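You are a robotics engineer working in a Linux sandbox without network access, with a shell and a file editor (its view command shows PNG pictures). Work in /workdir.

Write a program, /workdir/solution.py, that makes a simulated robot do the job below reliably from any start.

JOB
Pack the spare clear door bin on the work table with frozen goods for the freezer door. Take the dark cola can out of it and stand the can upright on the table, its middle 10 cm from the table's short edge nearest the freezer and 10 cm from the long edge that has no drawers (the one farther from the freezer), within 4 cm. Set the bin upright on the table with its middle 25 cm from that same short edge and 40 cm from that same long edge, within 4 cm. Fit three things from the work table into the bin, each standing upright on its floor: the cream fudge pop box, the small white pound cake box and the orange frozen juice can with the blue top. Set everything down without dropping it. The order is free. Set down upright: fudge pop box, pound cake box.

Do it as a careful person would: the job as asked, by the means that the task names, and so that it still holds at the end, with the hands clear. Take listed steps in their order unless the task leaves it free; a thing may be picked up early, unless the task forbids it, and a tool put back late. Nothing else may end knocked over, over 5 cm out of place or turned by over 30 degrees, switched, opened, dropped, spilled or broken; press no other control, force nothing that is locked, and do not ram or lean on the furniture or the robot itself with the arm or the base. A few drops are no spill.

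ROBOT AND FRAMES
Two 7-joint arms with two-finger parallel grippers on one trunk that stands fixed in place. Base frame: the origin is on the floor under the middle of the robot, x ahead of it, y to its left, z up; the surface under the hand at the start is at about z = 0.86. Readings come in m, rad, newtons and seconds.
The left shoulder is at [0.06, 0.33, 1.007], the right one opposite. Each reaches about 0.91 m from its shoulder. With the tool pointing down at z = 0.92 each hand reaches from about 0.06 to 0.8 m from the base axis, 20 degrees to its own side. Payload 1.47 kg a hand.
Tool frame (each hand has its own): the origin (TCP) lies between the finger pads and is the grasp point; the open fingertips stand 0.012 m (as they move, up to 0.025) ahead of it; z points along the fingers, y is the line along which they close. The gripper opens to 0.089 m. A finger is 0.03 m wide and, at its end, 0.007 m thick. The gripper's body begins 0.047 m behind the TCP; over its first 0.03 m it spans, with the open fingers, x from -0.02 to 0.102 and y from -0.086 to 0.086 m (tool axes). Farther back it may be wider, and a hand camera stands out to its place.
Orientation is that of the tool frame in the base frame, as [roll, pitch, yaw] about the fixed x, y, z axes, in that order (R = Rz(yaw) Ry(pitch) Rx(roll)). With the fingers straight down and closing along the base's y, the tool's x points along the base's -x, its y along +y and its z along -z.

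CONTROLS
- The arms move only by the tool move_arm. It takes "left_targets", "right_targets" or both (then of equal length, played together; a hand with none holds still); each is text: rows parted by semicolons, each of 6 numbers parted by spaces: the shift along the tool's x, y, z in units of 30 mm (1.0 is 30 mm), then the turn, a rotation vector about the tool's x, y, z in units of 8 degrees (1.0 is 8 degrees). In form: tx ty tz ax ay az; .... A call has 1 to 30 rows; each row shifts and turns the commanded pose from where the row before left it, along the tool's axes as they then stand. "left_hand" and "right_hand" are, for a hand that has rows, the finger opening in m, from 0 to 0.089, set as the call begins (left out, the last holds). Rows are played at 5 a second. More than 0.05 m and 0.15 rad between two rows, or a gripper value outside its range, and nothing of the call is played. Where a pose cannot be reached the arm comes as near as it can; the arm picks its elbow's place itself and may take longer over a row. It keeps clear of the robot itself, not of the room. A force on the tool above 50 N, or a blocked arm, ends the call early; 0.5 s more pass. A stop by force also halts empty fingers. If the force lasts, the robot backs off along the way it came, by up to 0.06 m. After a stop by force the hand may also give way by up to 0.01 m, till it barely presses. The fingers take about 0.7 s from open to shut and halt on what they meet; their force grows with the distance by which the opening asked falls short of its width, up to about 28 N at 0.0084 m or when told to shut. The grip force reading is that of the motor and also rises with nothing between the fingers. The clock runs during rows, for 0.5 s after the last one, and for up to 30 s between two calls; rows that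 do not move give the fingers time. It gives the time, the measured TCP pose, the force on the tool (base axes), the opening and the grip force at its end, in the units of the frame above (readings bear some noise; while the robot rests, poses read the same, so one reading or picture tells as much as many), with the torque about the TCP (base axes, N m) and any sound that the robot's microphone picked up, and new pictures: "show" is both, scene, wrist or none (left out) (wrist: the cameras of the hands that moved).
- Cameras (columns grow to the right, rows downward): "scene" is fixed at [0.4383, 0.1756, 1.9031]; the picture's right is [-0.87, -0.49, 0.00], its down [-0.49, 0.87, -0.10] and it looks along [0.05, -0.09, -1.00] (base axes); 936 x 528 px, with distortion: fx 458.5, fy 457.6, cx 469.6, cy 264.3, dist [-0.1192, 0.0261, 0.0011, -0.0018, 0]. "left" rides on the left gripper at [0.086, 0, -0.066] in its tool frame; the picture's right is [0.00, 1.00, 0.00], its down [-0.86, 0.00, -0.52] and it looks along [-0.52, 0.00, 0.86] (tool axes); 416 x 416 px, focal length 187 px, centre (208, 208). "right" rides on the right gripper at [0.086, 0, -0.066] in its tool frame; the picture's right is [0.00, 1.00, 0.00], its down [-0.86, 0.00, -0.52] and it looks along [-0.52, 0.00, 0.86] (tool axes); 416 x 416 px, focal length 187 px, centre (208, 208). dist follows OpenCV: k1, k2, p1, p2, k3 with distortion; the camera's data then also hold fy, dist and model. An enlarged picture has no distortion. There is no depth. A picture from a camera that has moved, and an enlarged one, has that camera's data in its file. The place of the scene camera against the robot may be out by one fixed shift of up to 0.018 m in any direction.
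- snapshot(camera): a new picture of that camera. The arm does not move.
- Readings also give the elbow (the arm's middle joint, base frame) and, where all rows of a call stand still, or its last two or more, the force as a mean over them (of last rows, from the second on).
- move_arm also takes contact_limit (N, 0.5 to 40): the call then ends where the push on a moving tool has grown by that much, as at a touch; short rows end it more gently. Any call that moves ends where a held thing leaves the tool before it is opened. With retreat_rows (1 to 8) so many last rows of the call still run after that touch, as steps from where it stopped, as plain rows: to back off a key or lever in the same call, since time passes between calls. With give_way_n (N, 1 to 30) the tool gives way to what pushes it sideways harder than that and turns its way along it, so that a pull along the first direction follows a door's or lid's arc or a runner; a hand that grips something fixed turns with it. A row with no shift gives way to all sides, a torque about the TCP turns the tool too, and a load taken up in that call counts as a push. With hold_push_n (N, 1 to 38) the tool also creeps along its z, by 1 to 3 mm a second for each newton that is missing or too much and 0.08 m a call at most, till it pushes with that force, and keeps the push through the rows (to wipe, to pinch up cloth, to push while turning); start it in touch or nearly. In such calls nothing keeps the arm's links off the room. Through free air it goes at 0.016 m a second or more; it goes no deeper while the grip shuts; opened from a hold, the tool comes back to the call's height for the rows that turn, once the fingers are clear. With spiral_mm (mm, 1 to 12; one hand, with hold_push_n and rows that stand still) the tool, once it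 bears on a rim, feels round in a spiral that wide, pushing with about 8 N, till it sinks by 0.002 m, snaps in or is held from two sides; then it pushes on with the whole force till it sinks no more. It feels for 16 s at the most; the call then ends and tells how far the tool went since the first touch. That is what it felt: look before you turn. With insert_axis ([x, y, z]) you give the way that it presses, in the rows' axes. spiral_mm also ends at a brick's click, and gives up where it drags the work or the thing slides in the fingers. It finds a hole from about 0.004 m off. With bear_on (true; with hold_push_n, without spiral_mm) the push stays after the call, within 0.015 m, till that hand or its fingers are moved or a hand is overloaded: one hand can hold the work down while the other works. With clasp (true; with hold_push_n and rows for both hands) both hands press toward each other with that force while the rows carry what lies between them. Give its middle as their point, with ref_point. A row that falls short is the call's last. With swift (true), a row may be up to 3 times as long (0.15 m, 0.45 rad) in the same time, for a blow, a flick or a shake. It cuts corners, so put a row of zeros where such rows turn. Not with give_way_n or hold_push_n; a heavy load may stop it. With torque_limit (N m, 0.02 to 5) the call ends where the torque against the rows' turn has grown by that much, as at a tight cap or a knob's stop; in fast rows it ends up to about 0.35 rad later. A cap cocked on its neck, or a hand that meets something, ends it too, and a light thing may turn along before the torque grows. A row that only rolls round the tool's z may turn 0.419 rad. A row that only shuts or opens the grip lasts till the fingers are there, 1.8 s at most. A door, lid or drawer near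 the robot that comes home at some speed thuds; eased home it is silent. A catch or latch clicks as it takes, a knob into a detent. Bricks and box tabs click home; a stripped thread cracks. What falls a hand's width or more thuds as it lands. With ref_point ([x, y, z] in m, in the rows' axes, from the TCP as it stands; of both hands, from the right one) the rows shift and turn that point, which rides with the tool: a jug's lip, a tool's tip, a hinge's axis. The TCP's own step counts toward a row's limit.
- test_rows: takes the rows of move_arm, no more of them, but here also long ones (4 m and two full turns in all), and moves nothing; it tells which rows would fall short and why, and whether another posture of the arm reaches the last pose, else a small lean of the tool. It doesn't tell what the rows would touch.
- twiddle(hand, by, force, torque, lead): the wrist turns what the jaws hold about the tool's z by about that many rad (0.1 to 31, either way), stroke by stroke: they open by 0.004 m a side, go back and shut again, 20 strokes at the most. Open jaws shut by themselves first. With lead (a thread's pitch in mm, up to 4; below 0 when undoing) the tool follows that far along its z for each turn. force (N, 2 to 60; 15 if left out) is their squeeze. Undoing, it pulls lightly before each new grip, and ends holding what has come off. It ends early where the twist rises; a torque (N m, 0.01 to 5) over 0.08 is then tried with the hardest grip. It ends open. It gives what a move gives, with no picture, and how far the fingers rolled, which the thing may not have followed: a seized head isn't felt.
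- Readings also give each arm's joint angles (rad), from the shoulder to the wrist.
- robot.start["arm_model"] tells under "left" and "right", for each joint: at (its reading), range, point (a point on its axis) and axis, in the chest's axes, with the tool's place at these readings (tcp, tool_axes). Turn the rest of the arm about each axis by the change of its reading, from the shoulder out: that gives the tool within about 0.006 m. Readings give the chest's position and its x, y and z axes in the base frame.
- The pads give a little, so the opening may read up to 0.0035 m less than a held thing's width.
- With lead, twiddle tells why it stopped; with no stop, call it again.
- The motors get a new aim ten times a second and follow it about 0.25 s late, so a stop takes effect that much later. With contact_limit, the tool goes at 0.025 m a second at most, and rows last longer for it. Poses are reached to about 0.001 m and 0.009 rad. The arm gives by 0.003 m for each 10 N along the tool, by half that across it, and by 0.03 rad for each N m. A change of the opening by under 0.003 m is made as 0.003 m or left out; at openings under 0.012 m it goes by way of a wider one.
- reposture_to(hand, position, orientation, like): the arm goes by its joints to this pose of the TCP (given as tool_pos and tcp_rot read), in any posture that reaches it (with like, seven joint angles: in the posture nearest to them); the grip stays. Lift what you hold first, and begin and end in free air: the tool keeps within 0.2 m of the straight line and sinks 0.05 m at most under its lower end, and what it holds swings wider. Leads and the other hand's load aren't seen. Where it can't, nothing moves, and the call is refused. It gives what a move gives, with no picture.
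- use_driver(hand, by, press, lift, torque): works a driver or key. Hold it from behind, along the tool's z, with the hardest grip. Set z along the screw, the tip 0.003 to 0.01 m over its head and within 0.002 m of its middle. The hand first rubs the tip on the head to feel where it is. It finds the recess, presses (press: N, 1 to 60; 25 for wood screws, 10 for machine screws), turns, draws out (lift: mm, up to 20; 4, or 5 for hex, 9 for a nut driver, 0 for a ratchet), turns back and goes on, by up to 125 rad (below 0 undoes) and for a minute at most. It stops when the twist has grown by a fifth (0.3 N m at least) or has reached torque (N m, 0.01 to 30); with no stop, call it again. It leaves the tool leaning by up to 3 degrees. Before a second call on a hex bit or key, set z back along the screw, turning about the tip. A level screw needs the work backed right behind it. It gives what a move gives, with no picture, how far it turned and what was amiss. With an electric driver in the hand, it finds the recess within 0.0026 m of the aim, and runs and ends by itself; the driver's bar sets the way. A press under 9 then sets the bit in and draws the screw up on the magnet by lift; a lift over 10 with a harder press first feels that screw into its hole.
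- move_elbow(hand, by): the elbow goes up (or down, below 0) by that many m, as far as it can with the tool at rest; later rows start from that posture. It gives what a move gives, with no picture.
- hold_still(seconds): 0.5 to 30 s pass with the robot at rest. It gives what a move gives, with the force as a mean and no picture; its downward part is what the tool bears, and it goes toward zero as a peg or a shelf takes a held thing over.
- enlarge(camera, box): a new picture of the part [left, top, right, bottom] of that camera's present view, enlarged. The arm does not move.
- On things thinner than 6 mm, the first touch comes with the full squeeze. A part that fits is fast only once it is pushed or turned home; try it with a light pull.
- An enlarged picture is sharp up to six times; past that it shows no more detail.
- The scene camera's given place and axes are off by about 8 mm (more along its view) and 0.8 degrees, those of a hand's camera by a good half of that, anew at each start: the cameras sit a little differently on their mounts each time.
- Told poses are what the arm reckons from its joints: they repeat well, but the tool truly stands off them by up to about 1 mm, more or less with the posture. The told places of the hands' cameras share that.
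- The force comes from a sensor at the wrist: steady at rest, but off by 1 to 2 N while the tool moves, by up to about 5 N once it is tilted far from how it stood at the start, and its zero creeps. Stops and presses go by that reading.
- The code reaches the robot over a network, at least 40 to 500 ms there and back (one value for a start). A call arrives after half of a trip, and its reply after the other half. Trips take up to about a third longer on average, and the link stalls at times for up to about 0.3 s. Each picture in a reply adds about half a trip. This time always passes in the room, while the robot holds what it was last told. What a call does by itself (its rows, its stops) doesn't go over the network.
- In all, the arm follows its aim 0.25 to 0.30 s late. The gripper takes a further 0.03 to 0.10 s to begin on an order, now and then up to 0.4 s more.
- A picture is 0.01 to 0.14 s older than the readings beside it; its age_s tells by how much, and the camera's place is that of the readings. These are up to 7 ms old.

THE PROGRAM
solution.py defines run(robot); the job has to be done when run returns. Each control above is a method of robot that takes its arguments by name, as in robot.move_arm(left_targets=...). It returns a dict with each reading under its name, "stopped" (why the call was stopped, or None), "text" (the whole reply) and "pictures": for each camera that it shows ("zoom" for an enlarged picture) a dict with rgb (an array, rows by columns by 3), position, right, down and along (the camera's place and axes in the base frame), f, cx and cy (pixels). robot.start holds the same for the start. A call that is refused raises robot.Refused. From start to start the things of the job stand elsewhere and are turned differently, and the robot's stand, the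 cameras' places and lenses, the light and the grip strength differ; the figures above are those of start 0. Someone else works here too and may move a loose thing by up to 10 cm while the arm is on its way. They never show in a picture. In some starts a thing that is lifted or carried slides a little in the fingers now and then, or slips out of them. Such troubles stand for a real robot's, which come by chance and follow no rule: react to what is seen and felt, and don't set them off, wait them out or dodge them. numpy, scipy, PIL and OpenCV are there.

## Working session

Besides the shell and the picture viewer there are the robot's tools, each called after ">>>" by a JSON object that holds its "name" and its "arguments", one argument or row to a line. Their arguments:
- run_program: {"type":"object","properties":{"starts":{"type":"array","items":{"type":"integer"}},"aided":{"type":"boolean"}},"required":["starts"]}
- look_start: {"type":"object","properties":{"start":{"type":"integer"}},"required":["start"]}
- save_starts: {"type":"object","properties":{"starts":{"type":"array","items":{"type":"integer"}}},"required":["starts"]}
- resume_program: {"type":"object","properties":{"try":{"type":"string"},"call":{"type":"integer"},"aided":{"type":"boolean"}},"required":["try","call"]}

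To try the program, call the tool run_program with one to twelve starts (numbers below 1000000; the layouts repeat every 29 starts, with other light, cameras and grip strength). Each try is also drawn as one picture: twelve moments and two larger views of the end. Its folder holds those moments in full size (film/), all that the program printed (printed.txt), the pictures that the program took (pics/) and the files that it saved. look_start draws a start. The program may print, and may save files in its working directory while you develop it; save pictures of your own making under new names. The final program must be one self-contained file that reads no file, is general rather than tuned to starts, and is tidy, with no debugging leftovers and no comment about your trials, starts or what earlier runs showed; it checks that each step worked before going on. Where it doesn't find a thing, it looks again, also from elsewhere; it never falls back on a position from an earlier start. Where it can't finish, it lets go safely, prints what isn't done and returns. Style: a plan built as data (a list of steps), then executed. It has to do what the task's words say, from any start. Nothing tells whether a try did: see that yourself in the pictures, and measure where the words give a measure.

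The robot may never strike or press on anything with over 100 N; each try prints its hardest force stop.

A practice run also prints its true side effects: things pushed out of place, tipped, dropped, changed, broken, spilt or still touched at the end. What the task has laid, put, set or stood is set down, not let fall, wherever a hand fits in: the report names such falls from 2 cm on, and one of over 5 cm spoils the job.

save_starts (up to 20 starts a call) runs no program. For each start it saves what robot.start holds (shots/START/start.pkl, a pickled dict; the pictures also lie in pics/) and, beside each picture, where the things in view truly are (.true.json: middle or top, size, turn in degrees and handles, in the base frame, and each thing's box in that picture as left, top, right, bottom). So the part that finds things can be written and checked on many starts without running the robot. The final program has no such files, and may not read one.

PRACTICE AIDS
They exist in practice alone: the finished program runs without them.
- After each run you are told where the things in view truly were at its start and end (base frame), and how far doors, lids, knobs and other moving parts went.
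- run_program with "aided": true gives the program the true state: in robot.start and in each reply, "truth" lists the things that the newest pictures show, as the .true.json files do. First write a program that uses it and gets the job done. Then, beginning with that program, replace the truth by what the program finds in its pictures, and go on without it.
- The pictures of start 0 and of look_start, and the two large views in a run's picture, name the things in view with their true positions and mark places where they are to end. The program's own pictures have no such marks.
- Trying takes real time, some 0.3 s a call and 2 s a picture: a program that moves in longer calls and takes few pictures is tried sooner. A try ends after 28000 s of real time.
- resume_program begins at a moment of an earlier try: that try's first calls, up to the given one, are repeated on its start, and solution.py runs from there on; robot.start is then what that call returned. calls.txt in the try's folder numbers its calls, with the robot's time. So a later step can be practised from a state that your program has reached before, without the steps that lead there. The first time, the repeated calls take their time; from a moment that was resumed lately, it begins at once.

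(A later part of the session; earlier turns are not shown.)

```bash
cd /workdir && cat src/70_work* src/80_job*; ls runs/079_start240 runs/079_start240/pics; cat runs/079_start240/printed.txt
```

```text
# ------------------------------------------------------------------- working

SURVEY = {'left': np.array([(0.48, 0.22, 1.22, 1.5 * PI, -0.25), (0.58, 0.30, 1.22, PI, -0.6),
                            (0.36, 0.33, 1.22, PI, -0.45), (0.46, 0.42, 1.22, 0.5 * PI, -0.25)]),
          'right': np.array([(0.42, -0.06, 1.20, 0.5 * PI, -0.2), (0.55, -0.10, 1.24, PI, -0.6),
                             (0.36, -0.12, 1.22, PI, -0.45), (0.44, -0.22, 1.22, 1.5 * PI, -0.25)])}
# Each further survey is made from other places.
SURVEY_SHIFTS = np.array([(0, 0, 0, 0, 0), (0.04, 0.02, 0.02, 0, 0), (-0.03, 0.04, -0.02, 0, 0.1)])
# Out of the other arm's way, with the camera on the middle of the table.
REST = {'left': np.array([0.5, 0.48, 1.22, 1.5 * PI, 0.25]), 'right': np.array([0.44, -0.32, 1.22, 0.5 * PI, 0.25])}
# The share of its sure force that is asked of a grip on a soft thing, try by try: every squeeze may dent it.
GRIP_DEMANDS = (0.95, 0.75, 0.6, 0.5)
# The deepest squeeze that a soft thing bears, relative to a gentle one.
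MOST_FIRMNESS = 1.2


def no_goals():
    """The goals of a thing that is only to be put somewhere free."""
    return []


class Worker:
    """Moves things about the table with either hand, checking each move by sight and touch."""

    def __init__(self, robot):
        self.bench = Bench()
        self.arms = [Arm(robot, side, self.bench.from_freezer) for side in REST]
        self.cameras = {arm: Camera(arm) for arm in self.arms}
        self.survey_shifts, self.reserved = cycle(SURVEY_SHIFTS), []

    def partner(self, arm):
        return self.arms[1 - self.arms.index(arm)]

    def relief(self, arm, without=()):
        """What an arm has to keep clear of, with the other one at rest."""
        partner = self.partner(arm)
        return self.bench.relief(without, [solid + UP for solid in partner.outline(REST[partner.side])])

    # ---- moving with empty hands

    def travel(self, arm, pose, opening=OPEN):
        way = find_route(arm, arm.pose, arm.unwound(pose), gripper_points(OPEN), self.relief(arm))
        if way is None:
            raise Setback(f'{arm.side} arm: no clear way')
        arm.go(*way, opening=opening)

    def rest(self, arm):
        if np.abs(arm.pose - REST[arm.side]).max() > 0.02:
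            self.travel(arm, REST[arm.side])

    def withdraw(self, arm):
        """Draw the opened fingers up, out from among the things, and open them wide."""
        pose, top = arm.pose, max(thing.top for thing in self.bench.others(None))
        for lean in (0, 0.3, 0.7):
            end = backed(pose, lean * 0.1)
            end[2] = max(pose[2], top + 0.05)
            if arm.reaches([pose, end]):
                break
        arm.play(arm.eased([end], step=0.02))
        arm.set_fingers(OPEN)

    # ---- seeing

    def survey(self):
        """Views from all over the table, for each hand's camera."""
        views, shift = {arm: [] for arm in self.arms}, next(self.survey_shifts)
        if not self.bench.charted:
            for arm in self.arms:
                arm.get_ready()
        for arm in self.arms:
            poses = [pose for pose in SURVEY[arm.side] + shift if arm.reaches([pose])]
            if self.bench.charted:
                self.rest(self.partner(arm))
                self.travel(arm, poses[0])
            for pose in (*poses, REST[arm.side]):
                arm.swing_to(pose)
                views[arm].append(self.cameras[arm].look())
        return views

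    def take_stock(self):
        """Look the table over and find everything; the first time, also calibrate the cameras."""
        views = self.survey()
        if self.bench.corner is None:
            for arm, mount in calibrate(views).items():
                self.cameras[arm].mount = mount
        views = sum(views.values(), [])
        self.bench.find_table(views)
        for thing in self.bench.things.values():
            if not self.bench.locate(thing, views):
                thing.place = None
        self.bench.map_clutter(views)

    def inspect(self):
        """With the hands clear, confirm where each thing stands; failing that, take stock."""
        for arm in self.arms:
            self.rest(arm)
        views = [camera.look() for camera in self.cameras.values()]
        packed = np.vstack([thing.hull for thing in self.bench.others(None)])
        views += [camera.look_closely(packed) for camera in self.cameras.values()]
        if not all(self.bench.refit(thing, views) for thing in self.bench.others(None)):
            self.take_stock()

    def search(self, thing, arm, views):
        """Look for a thing near its last place, if need be again with both cameras wide."""
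        return (self.bench.locate(thing, views, within=NEARBY) or
                self.bench.locate(thing, self.look_twice(arm), within=NEARBY))

    def find_again(self, thing, arm, views):
        """Find a thing near its last place; if it is not there, or has fallen over, take stock."""
        up = thing.place[2, :3]
        if not self.search(thing, arm, views) or thing.place[2, :3] @ up < 0.9:
            thing.place = None
            self.take_stock()
            raise Setback(f'the {thing.name} was not as expected')

    def look_twice(self, arm, points=None):
        """A view from the working hand and one from the resting hand, enlarged round the points if any are given."""
        other = self.cameras[self.partner(arm)]
        views = [self.cameras[arm].look(), other.look() if points is None else other.look_closely(points)]
        views[1].hide_hand(arm.tool, arm.opening)
        return views

    def look_at_load(self, thing, hold, into_bin):
        """See how the thing now sits in the fingers and, if it is bound for the bin, whether that is found."""
        arm, bin_ = hold.arm, self.bench.bin
        tool = arm.tool
        points = outward(tool @ hold.held, thing.corners)
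        if into_bin:
            points = np.vstack([points, bin_.hull])
        views = self.look_twice(arm, points)
        thing.place = tool @ hold.held
        self.bench.locate_held(thing, views, tool, arm.opening)
        hold.held = np.linalg.inv(tool) @ thing.place
        return not into_bin or self.bench.refit(bin_, views) or self.search(bin_, arm, views)

    # ---- choosing

    def free_spots(self, thing):
        """Places on the table where a thing can wait, handy to the arm that is nearer to the bin."""
        bin_at, now_at = self.bench.bin.place[:3, 3], thing.place[:3, 3]
        shoulder = min((arm.shoulder for arm in self.arms), key=lambda at: np.linalg.norm(at - bin_at))
        relief, radius = self.bench.relief([thing], self.reserved), np.linalg.norm(thing.half)
        spots = level_grid(SEARCH_AREA, TABLE_Z, 0.03).reshape(-1, 3)
        spots = spots[self.bench.inland(spots) > radius]
        awkward = np.maximum(abs(np.linalg.norm((spots - shoulder)[:, :2], axis=1) - 0.4) - 0.07, 0)
        spots = spots[(np.linalg.norm(spots - now_at, axis=1) + 4 * awkward).argsort()]
        disc = np.vstack([ring(share * radius, 0.025) for share in (0.3, 0.6, 1)])
        return list(islice((spot for spot in spots if relief.room(spot + disc) >= 0.022), 0, 60, 4))

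    def transfers(self, thing, goals, hold):
        """Tries, in order of preference, at a transfer to one of the goals or else to a free spot."""
        arms, bench = [hold.arm] if hold else self.arms, self.bench
        reliefs = {arm: self.relief(arm, [thing]) for arm in arms}
        if riders := bench.riders(thing):
            lane = bench.relief([thing, *riders])
            yield find_pull(thing, find_holds(thing, UP, arms, riders), goals[0], reliefs, lane)
            return
        for up in (UP, thing.resting_side):
            holds = [hold] if hold else find_holds(thing, up, arms)
            waits = ([Goal(spot, up=up)] for spot in self.free_spots(thing))
            for options in chain([goals] if up is UP else [], waits):
                yield find_transfer(thing, holds, options, reliefs)

    def choose(self, thing, goals, hold=None):
        """The best transfer that there is, with the hold given or a new one."""
        transfer = next(filter(None, self.transfers(thing, goals, hold)), None)
        if transfer is None:
            raise NoWay(f'no way was found to move the {thing.name}')
        return transfer

    # ---- handling

    def bring(self, thing, goals):
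        """Move a thing to a goal, or else to a free spot from which that is easier.

        goals() gives the goals as things then stand, and may give none.  The
        bin is pulled rather than lifted if something stands in it.
        """
        hold = self.approach(thing, goals)
        try:
            self.take(thing, hold)
            if self.bench.riders(thing):
                hold.arm.feel_to(hold.arm.unwound(goals()[0].landings(thing, hold.held))[0], 20)
            else:
                self.deliver(thing, hold, goals)
        finally:
            self.let_go(thing, hold)

    def approach(self, thing, goals):
        """Bring a hand over the thing and see it from there; return the hold that it is to take."""
        for _ in range(4):
            hold = self.choose(thing, goals()).hold
            arm, planned = hold.arm, {one: one.hull for one in self.bench.others(None)}
            self.rest(self.partner(arm))
            self.travel(arm, hold.hover, hold.opening)
            self.bench.notice_moves(self.look_twice(arm))
            self.find_again(thing, arm, self.look_twice(arm, thing.hull))
            if all(np.abs(one.hull - hull).max() < 0.007 for one, hull in planned.items()):
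                grip = arm.unwound(hand_pose(thing.place @ np.linalg.inv(hold.held)))
                return replace(hold, grip=grip, hover=hold.hover + grip - hold.grip, room=1.0)
        raise Setback(f'the {thing.name} does not stay in place')

    def take(self, thing, hold):
        """Shut the fingers on the thing; on a soft one, no harder than it takes to hold it."""
        arm, firmness = hold.arm, 1.0
        arm.go(hold.hover)
        for demand in GRIP_DEMANDS:
            if arm.feel_to(hold.grip, 5):
                raise Setback(f'the hand met something on its way to the {thing.name}')
            arm.squeeze(thing.bites(hold.width, firmness))
            if not arm.holds(hold.width):
                break
            share = arm.settled_grip_force() / thing.sure_force if thing.sure_force else None
            if share is None or share >= demand:
                hold.held, hold.taken = np.linalg.inv(arm.tool) @ thing.place, True
                return
            firmness = min(firmness + 0.53 - 0.47 * share, MOST_FIRMNESS)
            arm.set_fingers(hold.width + RELEASE)
        raise Setback(f'the fingers got no hold on the {thing.name}')

    def deliver(self, thing, hold, goals, tries=7):
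        """Carry the held thing over a goal, look, and lower it until it stands."""
        arm, seen = hold.arm, False
        for attempt in range(tries):
            wanted = goals() if attempt < tries - 2 else []
            hold.grip = arm.pose
            transfer = self.choose(thing, wanted, hold)
            with suppress(Loosened):
                if not seen or np.abs((transfer.way[-1] - arm.pose) * [1, 1, 0.3, 0.1, 0.1]).max() > 0.012:
                    arm.go(transfer.way[0], step=0.009)
                    arm.go(*transfer.way[1:], step=0.025)
                elif self.lower(transfer, sag=0.035 if attempt > 2 else 0):
                    return
            if not arm.holds(hold.width):
                raise Setback(f'the {thing.name} slipped out of the fingers')
            into_bin = thing is not self.bench.bin and self.bench.in_bin(transfer.goal.foot)
            if not self.look_at_load(thing, hold, into_bin):
                goals = no_goals
            seen, hold.inertia = True, 0.5
        raise Setback(f'the {thing.name} could not be set down')

    def lower(self, transfer, sag):
        """Feel the way down until the load stands; if something is in the way, go back up.

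        sag: how much sooner than expected the load may meet the ground.
        """
        arm, landing = transfer.hold.arm, transfer.landing
        above, *descent = transfer.goal.descent(landing, max(arm.pose[2], transfer.way[-1][2]) - landing[2])
        arm.go(above, step=0.015)
        free = not any(arm.feel_to(waypoint, 3) for waypoint in descent)
        height = arm.pose[2] - landing[2]
        if (free or height < sag) and arm.feel_to(raised(arm.pose, -height - 0.012), 2, step=0.002):
            return True
        if arm.holds(transfer.hold.width):
            arm.go(raised(arm.pose, above[2] - arm.pose[2]), step=0.009)
        return False

    def let_go(self, thing, hold):
        """Open the hand, with the thing borne by what is under it; withdraw and see how things stand."""
        arm, bench = hold.arm, self.bench
        place = arm.tool @ hold.held
        gripping = arm.holds(hold.width)
        height = outward(place, thing.corners)[:, 2].min() - TABLE_Z
        if gripping and height > 0.02:
            arm.feel_to(raised(arm.pose, -height - 0.01), 2)
        if gripping or height > 0.02:
            bench.put(thing, bench.settled(thing, levelled(arm.tool @ hold.held, thing.side_up(place))))
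        if gripping and isinstance(thing, Can):  # a short dip frees the pads from under a lid's lip
            arm.set_fingers(arm.opening + FINGER_STEP)
            arm.feel_to(raised(arm.pose, -0.003), 3)
        arm.set_fingers(max(arm.opening, hold.width + RELEASE + 0.01 * (thing is bench.bin)))
        self.withdraw(arm)
        views = self.look_twice(arm, np.vstack([one.hull for one in (thing, bench.bin)]))
        if not (gripping and bench.refit(thing, views)):
            self.find_again(thing, arm, views)
        if bench.in_bin(thing.place[:3, 3]):
            for other in (bench.bin, *bench.riders(bench.bin)):
                if other is not thing:
                    bench.refit(other, views)


# ----------------------------------------------------------------------- job

@dataclass
class OnTable:
    """Stand a thing at given distances from the table's near short edge and from its drawerless long edge."""
    key: str
    distances: tuple
    gap = 0.008
    wording = 'stand the {} at its place on the table'

    def goals(self, bench):
        thing, yaw = bench.things[self.key], None
        if thing.symmetry:
            yaw = heading(bench.corner[:3, 0]) + PI * (thing.place[:3, 0] @ bench.corner[:3, 0] < 0)
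        return [Goal(outward(bench.corner, np.array([*self.distances, 0])), yaw)]

    def done(self, bench, slack):
        thing = bench.things[self.key]
        off = np.linalg.norm((thing.place[:3, 3] - self.goals(bench)[0].foot)[:2])
        return thing.upright and off < (0.028 if bench.riders(thing) else 0.02)


@dataclass
class InBin:
    """Stand a thing on the bin's floor, its long side along the bin.

    along: its place along the bin.  share: how much of the free depth before
    the back wall, or before the things named in behind, it leaves at its back.
    play: how far it may end toward the front, and toward the middle.
    """
    key: str
    along: tuple
    share: float
    play: tuple
    lead: float
    lead_height: float = 0.015
    behind: tuple = ()
    gap = 0.0
    wording = 'stand the {} in the bin'

    def across(self, bench):
        back, front = Bin.INNER_WALLS
        for thing in (bench.things[key] for key in self.behind):
            if thing.place is not None and bench.in_bin(thing.place[:3, 3]):
                back = max(back, inward(bench.bin.place, thing.hull)[:, 0].max())
        depth = bench.things[self.key].size[1]
        return back + depth / 2 + self.share * (front - back - depth)

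    def goals(self, bench):
        place = bench.bin.place
        yaw = heading(place[:3, 1]) if bench.things[self.key].symmetry else None
        return [Goal(outward(place, np.array([self.across(bench), along, Bin.FLOOR])), yaw,
                     lead=self.lead * place[:3, 0], lead_height=self.lead_height, most_tilt=0.45)
                for along in self.along]

    def done(self, bench, slack):
        thing = bench.things[self.key]
        x, y, _ = inward(bench.bin.place, thing.place[:3, 3])
        off = np.array([x - self.across(bench), (self.along[0] - y) * np.sign(self.along[0])])
        return thing.upright and bench.in_bin(thing.place[:3, 3]) and (slack or (off < self.play).all())


# The can and the cake go along the back wall, with room for a finger between them; the long box fills the front.
PLAN = [OnTable('cola', (0.10, 0.10)),
        OnTable('bin', (0.25, 0.40)),
        InBin('juice', along=(0.058,), share=-0.025, play=(0.0075, 0.012), lead=0.018),
        InBin('cake', along=(-0.054,), share=0.07, play=(0.011, 0.01), lead=0.012),
        InBin('fudge', along=(0.004, 0.008, 0, 0.012, -0.004), share=0.5, play=(0.03, 0.04), lead=0.005,
              lead_height=0.085, behind=('juice', 'cake'))]


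MOST_MOVES = 25
MOST_SETBACKS = 5


def steps_left(bench):
    """The steps that are not done.  Once the last thing is in the bin, the places in it no longer matter."""
    def done(step, slack):
        return all(thing.place is not None for thing in (bench.things[step.key], bench.bin)) and step.done(bench, slack)
    return [step for step in PLAN if not done(step, done(PLAN[-1], True))]


def carry_out(step, worker):
    """Make one move toward a step: find its thing, clear its goal, move its thing, or else make room beside that."""
    bench = worker.bench
    thing = bench.things[step.key]
    if thing.place is None or bench.bin.place is None:
        worker.take_stock()
        for one in (thing, bench.bin):
            if one.place is None:
                raise Setback(f'the {one.name} was not found')
        return
    worker.reserved = [outward(each.goals(bench)[0].place(other), other.corners) for each in PLAN
                       for other in [bench.things[each.key]] if other.place is not None]
    for other, gap in bench.gaps(thing, step.goals(bench)[0].place(thing)).items():
        if gap < step.gap and other not in (bench.bin, *bench.riders(thing)):
            worker.bring(other, no_goals)
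            return
    try:
        worker.bring(thing, lambda: step.goals(bench))
    except NoWay:
        gaps = {other: gap for other, gap in bench.gaps(thing, thing.place).items()
                if gap < 0.08 and (thing is bench.bin or not bench.in_bin(other.place[:3, 3]))}
        if not gaps:
            raise
        worker.bring(min(gaps, key=gaps.get), no_goals)


def execute(worker):
    """Work at the first open step, until an inspection finds none left or a step keeps failing."""
    setbacks, stuck = Counter(), False
    for _ in range(MOST_MOVES):
        left = steps_left(worker.bench)
        try:
            if stuck:
                stuck = False
                worker.take_stock()
            elif left:
                carry_out(left[0], worker)
            else:
                worker.inspect()
                if not steps_left(worker.bench):
                    return
        except Exception as setback:  # a refused call or a baffling picture also merits a fresh attempt
            print(f'Setback: {setback}')
            stuck = isinstance(setback, NoWay)
            setbacks.update(step.key for step in left[:1])
            if MOST_SETBACKS in setbacks.values():
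                return


def run(robot):
    worker = Worker(robot)
    execute(worker)
    if worker.bench.charted:
        for arm in worker.arms:
            with suppress(Setback, robot.Refused):
                worker.rest(arm)
    for step in steps_left(worker.bench):
        print(f'Not done: {step.wording.format(worker.bench.things[step.key].name)}')
runs/079_start240:
calls.txt
film
film.png
pics
printed.txt
solution.py

runs/079_start240/pics:
000_left.json
000_left.png
000_right.json
000_right.png
000_scene.json
000_scene.png
010_left.json
010_left.png
013_left.json
013_left.png
015_left.json
015_left.png
018_left.json
018_left.png
020_left.json
020_left.png
023_right.json
023_right.png
025_right.json
025_right.png
028_right.json
028_right.png
030_right.json
030_right.png
033_right.json
033_right.png
036_left.json
036_left.png
037_right.json
037_right.png
038_left.json
038_left.png
039_zoom.json
039_zoom.png
052_left.json
052_left.png
053_zoom.json
053_zoom.png
057_left.json
057_left.png
059_left.json
059_left.png
061_left.json
061_left.png
064_left.json
064_left.png
066_left.json
066_left.png
070_right.json
070_right.png
072_right.json
072_right.png
074_right.json
074_right.png
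077_right.json
077_right.png
080_left.json
080_left.png
081_right.json
081_right.png
082_left.json
082_left.png
083_zoom.json
083_zoom.png
096_left.json
096_left.png
097_zoom.json
097_zoom.png
Setback: no way was found to move the cola can
Setback: no way was found to move the cola can
Setback: left arm: no clear way
Setback: left arm: no clear way
Setback: left arm: no clear way
Not done: stand the cola can at its place on the table
Not done: stand the door bin at its place on the table
Not done: stand the frozen juice can in the bin
Not done: stand the pound cake box in the bin
Not done: stand the fudge pop box in the bin
```

View /workdir/runs/079_start240/film.png

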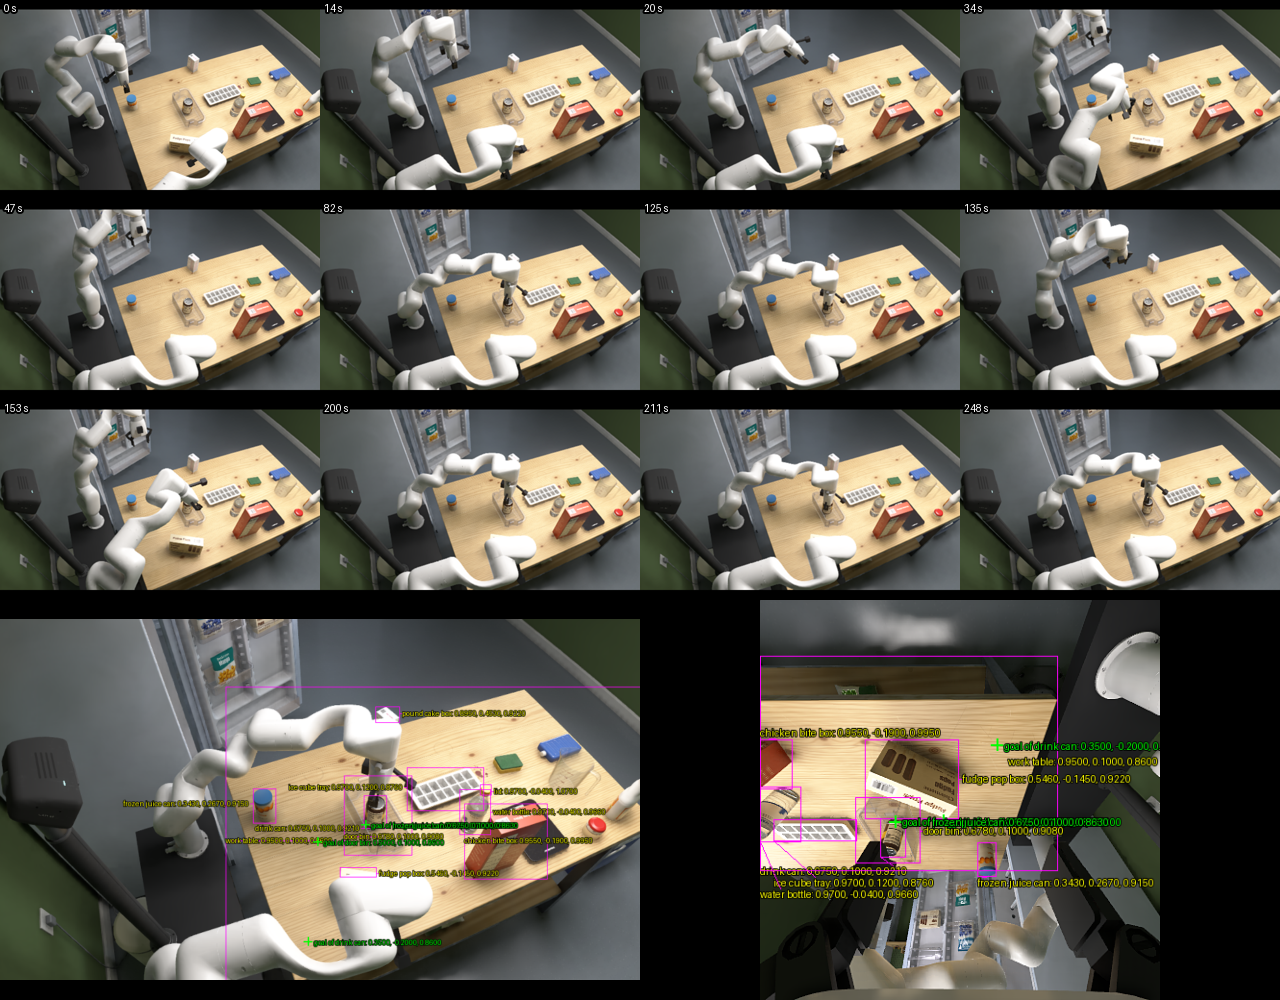

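```bash
cd /workdir && cut -c1-220 runs/079_start240/calls.txt | sed -n 30,100p; cat dev/x11.py; cat dev/x12.py; cat dev/load.py
```

```text
30 82.8 s snapshot
31 83.0 s enlarge
32 84.8 s move_arm
33 89.5 s move_arm
34 90.7 s move_arm
35 92.3 s move_arm
36 93.2 s move_arm
37 124.7 s move_arm
38 125.6 s move_arm
39 126.7 s move_arm
40 128.6 s move_arm
41 129.7 s move_arm
42 129.8 s snapshot
43 130.1 s enlarge
44 135.2 s move_arm
45 136.3 s reposture_to
46 136.4 s snapshot
47 139.4 s reposture_to
48 139.6 s snapshot
49 141.2 s reposture_to
50 141.4 s snapshot
51 144.3 s reposture_to
52 144.5 s snapshot
53 148.9 s reposture_to
54 149.0 s snapshot
55 153.2 s move_arm
56 155.3 s reposture_to
57 155.5 s snapshot
58 157.0 s reposture_to
59 157.2 s snapshot
60 160.5 s reposture_to
61 160.7 s snapshot
62 164.8 s reposture_to
63 165.0 s snapshot
64 199.9 s move_arm
65 200.1 s snapshot
66 200.3 s snapshot
67 200.7 s snapshot
68 200.9 s enlarge
69 202.7 s move_arm
70 207.4 s move_arm
71 208.7 s move_arm
72 210.3 s move_arm
73 211.2 s move_arm
74 242.7 s move_arm
75 243.6 s move_arm
76 244.7 s move_arm
77 246.7 s move_arm
78 247.8 s move_arm
79 248.0 s snapshot
80 248.2 s enlarge
exec(open('/workdir/dev/load.py').read()); sys.path.insert(0,'/workdir')
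run=sys.argv[1]
V=pickle.load(open('/workdir/runs/%s/views.pkl'%run,'rb'))
w,rec=state(run,V[-1]['n']); b=w.bench
g=b.ground
im=np.clip((g-TABLE_Z)/0.2,0,1)*255
im=cv2.applyColorMap(im.astype(np.uint8),cv2.COLORMAP_JET)
for th in b.things.values():
    c=((th.hull[:,:2]-Relief.CORNER)/Relief.PITCH)[:,::-1].astype(np.int32)
    cv2.polylines(im,[cv2.convexHull(c)],True,(255,255,255),1)
im=cv2.resize(im[::-1,::-1],None,fx=1.5,fy=1.5,interpolation=cv2.INTER_NEAREST)
cv2.imwrite('/workdir/pics/relief.png',im)
np.set_printoptions(precision=3)
th=b.bin; print(th.place, b.riders(th))
holds=find_holds(th,UP,w.arms); print(len(holds))
goals=PLAN[1].goals(b)
for h in sorted(holds,key=lambda h:h.cost)[:14]:
    rel=w.relief(h.arm,[th])
    pts=np.vstack([gripper_points(h.width), outward(h.held, th.skin)])
    L=h.arm.unwound(goals[0].landings(th,h.held))[0]
    print(h.arm.side,h.grip,rel.room_along([h.hover,h.grip],gripper_points(h.opening)),clear_above(h.arm,h.grip,pts,rel),clear_above(h.arm,L,pts,rel),h.arm.postures(L[None])[1])
exec(open('/workdir/dev/load.py').read()); sys.path.insert(0,'/workdir')
run=sys.argv[1]
V=pickle.load(open('/workdir/runs/%s/views.pkl'%run,'rb'))
views=[View(*v) for v in V[0]['views']]
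tiles=[]
for v in views:
    im=np.clip(v.rgb-10,0,255).astype(np.uint8)[...,::-1].copy()
    e=ndimage.grey_opening(ndimage.grey_closing(v.cues['empty'], 3), 13)
    im2=np.dstack([e*255]*3).astype(np.uint8)
    for z in (0,0.1,0.2):
        p=v.project(np.array([[0.68,-0.09,TABLE_Z+z]]))[0]
        for i in (im,im2): cv2.circle(i,tuple(np.clip(p,-999,999).astype(int).tolist()),3,(0,0,255),-1)
    tiles.append(cv2.resize(np.vstack([im,im2]),None,fx=.77,fy=.77))
while len(tiles)<10: tiles.append(tiles[0]*0)
cv2.imwrite('/workdir/pics/sv.png',np.vstack([np.hstack(tiles[:5]),np.hstack(tiles[5:])]))
import pickle,glob,os,sys,time
exec(''.join(open(f).read() for f in sorted(glob.glob('/workdir/src/*.py'))))
np.set_printoptions(suppress=True,linewidth=170,precision=1)
NAMES={'juice':'frozen juice can','cola':'drink can','fudge':'fudge pop box','cake':'pound cake box','bin':'door bin'}
def survey(f):
    out,T=pickle.load(open(f,'rb'))
    c=f+'.mount'
    by={s:[View(o[1],o[2],o[3],np.zeros(6)) for o in out if o[0]==s] for s in ('left','right')}
    if not os.path.exists(c): pickle.dump(calibrate(by),open(c,'wb'))
    m=pickle.load(open(c,'rb'))
    return [View(o[1],o[2],o[3],m[o[0]]) for o in out],T,m
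def err(key,place,t):
    c=np.array(t['centre']); p=place[:3,3].copy()
    if key=='bin': p=outward(place,np.array([0.002,0,0.048]))
    if key=='bin': dy=wrap(heading(place[:3,0])+PI/2-np.radians(t['yaw']))
    elif key in('fudge','cake') and not t['tilt']: dy=wrap(heading(place[:3,0])-np.radians(t['yaw']),PI)
    else: dy=0
    return np.r_[(p-c)*1000,np.degrees(dy)]
def draw(view,things,scale=1):
    im=np.clip(view.rgb-10,0,255).astype(np.uint8)[...,::-1].copy(); im=cv2.resize(im,None,fx=scale,fy=scale,interpolation=cv2.INTER_CUBIC)
    for th,pl in things:
        seg,_=th.edges(view,pl)
        for a,b in ((view.project(outward(pl,seg))+.5)*scale-.5).clip(-3000,3000):
            b=a+(b-a)*.6; cv2.line(im,tuple((a*16).astype(int)),tuple((b*16).astype(int)),(0,200,0),1,cv2.LINE_AA,4)
    return im
def state(run,n,tag=None):
    from truth import load
    V=pickle.load(open('/workdir/runs/%s/views.pkl'%run,'rb'))
    class R: Refused=KeyError
    r=R(); r.start=load(int(run.split('start')[1])%29)[0]; w=Worker(r); b=w.bench
    first=[x for x in V if x['n']==V[0]['n']]; nxt=[x for x in V if x['n']>V[0]['n']]
    views=[View(*v) for v in first[0]['views']]; b.find_table(views)
    for k,p in (nxt[0] if nxt else first[-1])['places'].items(): b.things[k].place=p
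    b.map_clutter(views)
    rec=[x for x in V if x['n']==n and tag in (None,x['tag'])][-1]
    for k,p in rec['places'].items(): b.things[k].place=p
    return w,rec
```

```bash
cd /workdir && ./build.sh dev && cat build.sh && cat dev/hooks.py 2>/dev/null | head -120; cat src/20_arm*
```

```text
1915 solution.py
#!/bin/sh
cd /workdir
if [ "$1" = dev ]; then cat src/*.py dev/hook.py dev/hook2.py > solution.py; else cat src/*.py > solution.py; fi
python -c "import ast;ast.parse(open('solution.py').read())" && wc -l solution.py

# ---------------------------------------------------------------------- arms

OPEN = 0.089
RELEASE = 0.009
FINGER_STEP = 0.00305
FOREARM_GAP = 0.115


class Arm:
    """One arm: its readings, its reach and its moves."""

    def __init__(self, robot, side, clearance):
        """clearance tells how far points are from what the forearm has to keep off."""
        self.robot, self.side, self.clearance, self.reply = robot, side, clearance, robot.start
        model = robot.start['arm_model'][side]
        chest = np.array(robot.start['chest position'])
        self.rest_angles, self.limits = np.array(model['at']), np.array(model['range'])
        self.points, self.axes = np.array(model['point']) + chest, unit(np.array(model['axis']))
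        self.rest_tool = frame(np.array(model['tcp']) + chest, np.array(model['tool_axes']).T)
        self.shoulder = self.points[0]
        self.sense = np.sign(self.axes[0, 2])
        self.outside = np.sign(self.shoulder[1])
        self.aim = self.tool

    def reading(self, name):
        return np.array(self.reply[f'{self.side}_{name}'], float)

    @property
    def tool(self):
        axes = Rotation.from_euler('xyz', self.reading('tcp_rot')).as_matrix()
        return frame(self.reading('tool_pos'), axes)

    @property
    def pose(self):
        return self.unwound(hand_pose(self.aim))

    @property
    def opening(self):
        return float(self.reading('gripper_width'))

    def unwound(self, pose):
        """The same pose or poses, with the yaw counted as the last joint can reach it."""
        pose, middle = pose.copy(), heading(pose[..., :3] - self.shoulder) + PI
        pose[..., 3] = middle + wrap(pose[..., 3] - middle)
        return pose

    def chain(self, angles):
        """Tool places and axes, joint points and joint axes for rows of joint angles."""
        axes, shift = np.tile(np.eye(3), (len(angles), 1, 1)), np.zeros((len(angles), 3))
        points, lines = [], []
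        for point, line, by in zip(self.points, self.axes, (angles - self.rest_angles).T):
            points.append(axes @ point + shift)
            lines.append(axes @ line)
            axes = axes @ Rotation.from_rotvec(by[:, None] * line).as_matrix()
            shift = points[-1] - axes @ point
        return (axes @ self.rest_tool[:3, 3] + shift, axes @ self.rest_tool[:3, :3],
                np.stack(points, 1), np.stack(lines, 1))

    def solve(self, angles, places, axes, elbow_up):
        """Turn rows of joint angles the least to give the tool these places and axes.

        Returns the angles, how far each row falls short, and the joints' places.
        """
        for _ in range(25):
            place, now, points, lines = self.chain(angles)
            twist = Rotation.from_matrix(axes @ now.transpose(0, 2, 1)).as_rotvec()
            error = np.concatenate([places - place, 0.3 * twist], 1)
            if np.abs(error).max() < 2e-4:
                break
            rates = np.concatenate([np.cross(lines, place[:, None] - points), 0.3 * lines], 2)
            if elbow_up:
                rates[:, 2] = 0
            damped = rates.transpose(0, 2, 1) @ rates + 2e-4 * np.eye(6)
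            change = (rates @ np.linalg.solve(damped, error[..., None]))[..., 0]
            angles = angles + change / np.maximum(1, np.abs(change).max(1, keepdims=True) / 0.4)
        return angles, np.abs(error).max(1), points

    def forearm_room(self, joints):
        return self.clearance(np.linspace(joints[:, 3], joints[:, 5], 6)).min(0) - FOREARM_GAP

    def postures(self, poses):
        """Elbow-up joint angles for hand poses, and the room (rad) that each posture has.

        The room ends at the joints' limits, at a straight elbow, at a wrist that
        is straight or turned over, and where the forearm comes close to something.
        """
        bearing = heading(poses[:, :3] - self.shoulder)
        angles = np.tile([0, 0, 0, 1.5, 0, 1.4, 0], (len(poses), 1))
        angles[:, 0] = self.sense * bearing
        angles[:, 6] = -self.sense * (poses[:, 3] - bearing - PI)
        angles, short, joints = self.solve(angles, poses[:, :3], tool_axes(poses), elbow_up=True)
        rooms = [np.minimum(angles - self.limits[:, 0], self.limits[:, 1] - angles).min(1) - 0.15,
                 angles[:, 3] - 0.7, angles[:, 5] - 0.3, 1.9 - abs(angles[:, 4]), 5 * self.forearm_room(joints)]
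        return angles, np.where(short < 1e-3, np.min(rooms, 0), -1)

    def safe_stretch(self, frames):
        """How many frames the arm can follow, placing its elbow itself, before it comes close to something."""
        angles = self.reading('joint angles')[None]
        for count, goal in enumerate(frames):
            angles, _, joints = self.solve(angles, goal[:3, 3], goal[:3, :3], elbow_up=False)
            if self.forearm_room(joints) < 0:
                return max(count, 1)
        return len(frames)

    def reaches(self, waypoints):
        return self.postures(trace(waypoints, 0.06, 0.4))[1].min() > 0

    def strain(self, pose):
        """How awkward a pose is: far out, leaning, or with the wrist wound far round."""
        out = pose[:3] - self.shoulder
        return np.hypot(*out[:2]) + 0.7 * abs(pose[4]) + 0.02 * (pose[3] - heading(out) - PI) ** 2

    def joints(self, pose):
        return self.chain(self.postures(pose[None])[0])[2][0]

    def outline(self, pose):
        """Convex solids round the hand and the forearm in a pose."""
        forearm = np.vstack([joint + ring(0.07, 0) for joint in self.joints(pose)])
        return [outward(tool_frame(pose), gripper_points(OPEN)), forearm]

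    def call(self, control, **arguments):
        self.reply = getattr(self.robot, control)(**arguments)
        return self.reply['stopped']

    def play(self, frames, opening=None, **options):
        """Lead the tool through frames; tell why it was stopped, if it was."""
        if opening is not None:
            options[f'{self.side}_hand'] = float(np.clip(opening, 0, OPEN))
        for first in range(0, len(frames), 30):
            rows = []
            for goal in frames[first:first + 30]:
                move = np.linalg.inv(self.aim) @ goal
                spin = Rotation.from_matrix(move[:3, :3]).as_rotvec(degrees=True)
                rows.append(' '.join(f'{v:.5f}' for v in np.r_[move[:3, 3] / 0.03, spin / 8]))
                self.aim = goal
            stopped = self.call('move_arm', **{f'{self.side}_targets': '; '.join(rows)}, **options)
            if stopped or np.linalg.norm(self.tool[:3, 3] - self.aim[:3, 3]) > 0.008:
                self.aim = self.tool
                return stopped or 'the arm fell short'
        return None

    def eased(self, waypoints, step):
        """Tool frames along straight legs, easing into and out of each."""
        frames, a = [], self.pose
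        for b in waypoints:
            rows = max(np.linalg.norm((b - a)[:3]) / step, np.linalg.norm((b - a)[3:]) / 0.13)
            speed = np.r_[0.4, np.ones(max(0, int(np.ceil(rows - 0.8)))), 0.4]
            frames += [tool_frame(a + (b - a) * s) for s in np.cumsum(speed) / speed.sum()]
            a = b
        return frames

    def go(self, *waypoints, step=0.04, opening=None):
        """Move through free air; raise the elbow on the way if it strays, and leave it up."""
        frames, stopped = self.eased(waypoints, step), None
        while frames and not stopped:
            count = self.safe_stretch(frames)
            stopped, frames = self.play(frames[:count], opening), frames[count:]
            if frames or np.linalg.norm(self.reading('elbow') - self.joints(self.pose)[3]) > 0.05:
                self.raise_elbow()
        if stopped:
            raise (Loosened if 'left the tool' in stopped else Setback)(f'{self.side} arm: {stopped}')

    def feel_to(self, pose, force, step=0.004):
        """Creep toward a pose; tell whether something stopped the tool."""
        frames = [tool_frame(p) for p in trace([self.pose, pose], step, 0.03)[1:]]
        return self.play(frames, contact_limit=force) is not None

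    def set_fingers(self, opening):
        self.play([self.aim], opening)

    def squeeze(self, openings):
        """Shut the fingers step by step, so that they never strike; where they bounce, let them settle."""
        for opening in (*openings, None):
            if self.play([self.aim], opening):
                self.call('hold_still', seconds=4)

    def settled_grip_force(self, count=6):
        """The mean grip force, once the fingers have stopped hunting for their opening."""
        readings = []
        for _ in range(4 * count):
            self.call('hold_still', seconds=0.8)
            readings.append((self.opening, self.reading('grip_force')))
            openings, forces = np.transpose(readings[-count:])
            if len(forces) == count and np.ptp(openings) < 0.0009:
                break
        return forces.mean()

    def holds(self, width):
        return (max(width - 0.02, 0.0012) < self.opening < width + 0.005 and
                (self.reading('grip_force') > 1.8 or self.settled_grip_force() > 0.6))

    def raise_elbow(self):
        self.call('move_elbow', hand=self.side, by=0.2)

    def swing_to(self, pose):
        """Go by the joints into the elbow-up posture of a pose."""
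        angles = self.postures(pose[None])[0][0]
        orientation = Rotation.from_matrix(tool_axes(pose)).as_euler('xyz')
        stopped = self.call('reposture_to', hand=self.side, position=pose[:3].tolist(),
                            orientation=orientation.tolist(), like=angles.tolist())
        self.aim = self.tool if stopped else tool_frame(pose)
        if stopped:
            raise Setback(f'{self.side} arm: {stopped}')

    def get_ready(self):
        """Lift the empty hand high over the table, and go into the elbow-up posture there."""
        self.raise_elbow()
        start = self.aim[:3, 3]
        ends = np.linspace(start, [max(start[0], 0.38), start[1], 1.2], 7)[1:]
        self.play([frame(end, self.aim[:3, :3]) for end in ends], OPEN)
        self.swing_to(np.array([0.4, self.outside * 0.33, 1.22, PI, 0]))
```

>>> {"name": "run_program", "arguments": {
  "starts": [240],
  "aided": true
}}

```text
start 240: the program ran to its end; ended at 376 s after 223 calls; force stops 0; side effects: none; picture: runs/080_start240/film.png
truly, at the start (base frame, m): drink can middle [0.675, 0.1, 0.921], turned 90.0 degrees; work table top [0.95, 0.1, 0.86], turned 90.0 degrees; door bin middle [0.678, 0.1, 0.908], turned 90.0 degrees; fudge pop box middle [0.546, -0.145, 0.922], turned -31.0 degrees; pound cake box middle [0.895, 0.453, 0.922], turned 104.0 degrees; frozen juice can middle [0.343, 0.267, 0.915], turned -76.0 degrees; chicken bite box middle [0.955, -0.19, 0.995], turned 176.0 degrees
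truly, at the end (base frame, m): drink can middle [0.352, -0.197, 0.917], turned -135.0 degrees; work table top [0.95, 0.1, 0.86], turned 90.0 degrees; door bin middle [0.502, 0.105, 0.908], turned 90.0 degrees; fudge pop box middle [0.529, 0.114, 0.926], turned 91.0 degrees; spare door bin top [0.499, 0.105, 0.863], turned 90.0 degrees; pound cake box middle [0.467, 0.05, 0.926], turned 91.0 degrees; frozen juice can middle [0.468, 0.164, 0.919], turned -78.0 degrees
truly, parts that move: cloth drawer slides from 0 (shut) to 360 (open) mm: -0 at the start, -0 to -0 on the way, -0 at the end
```

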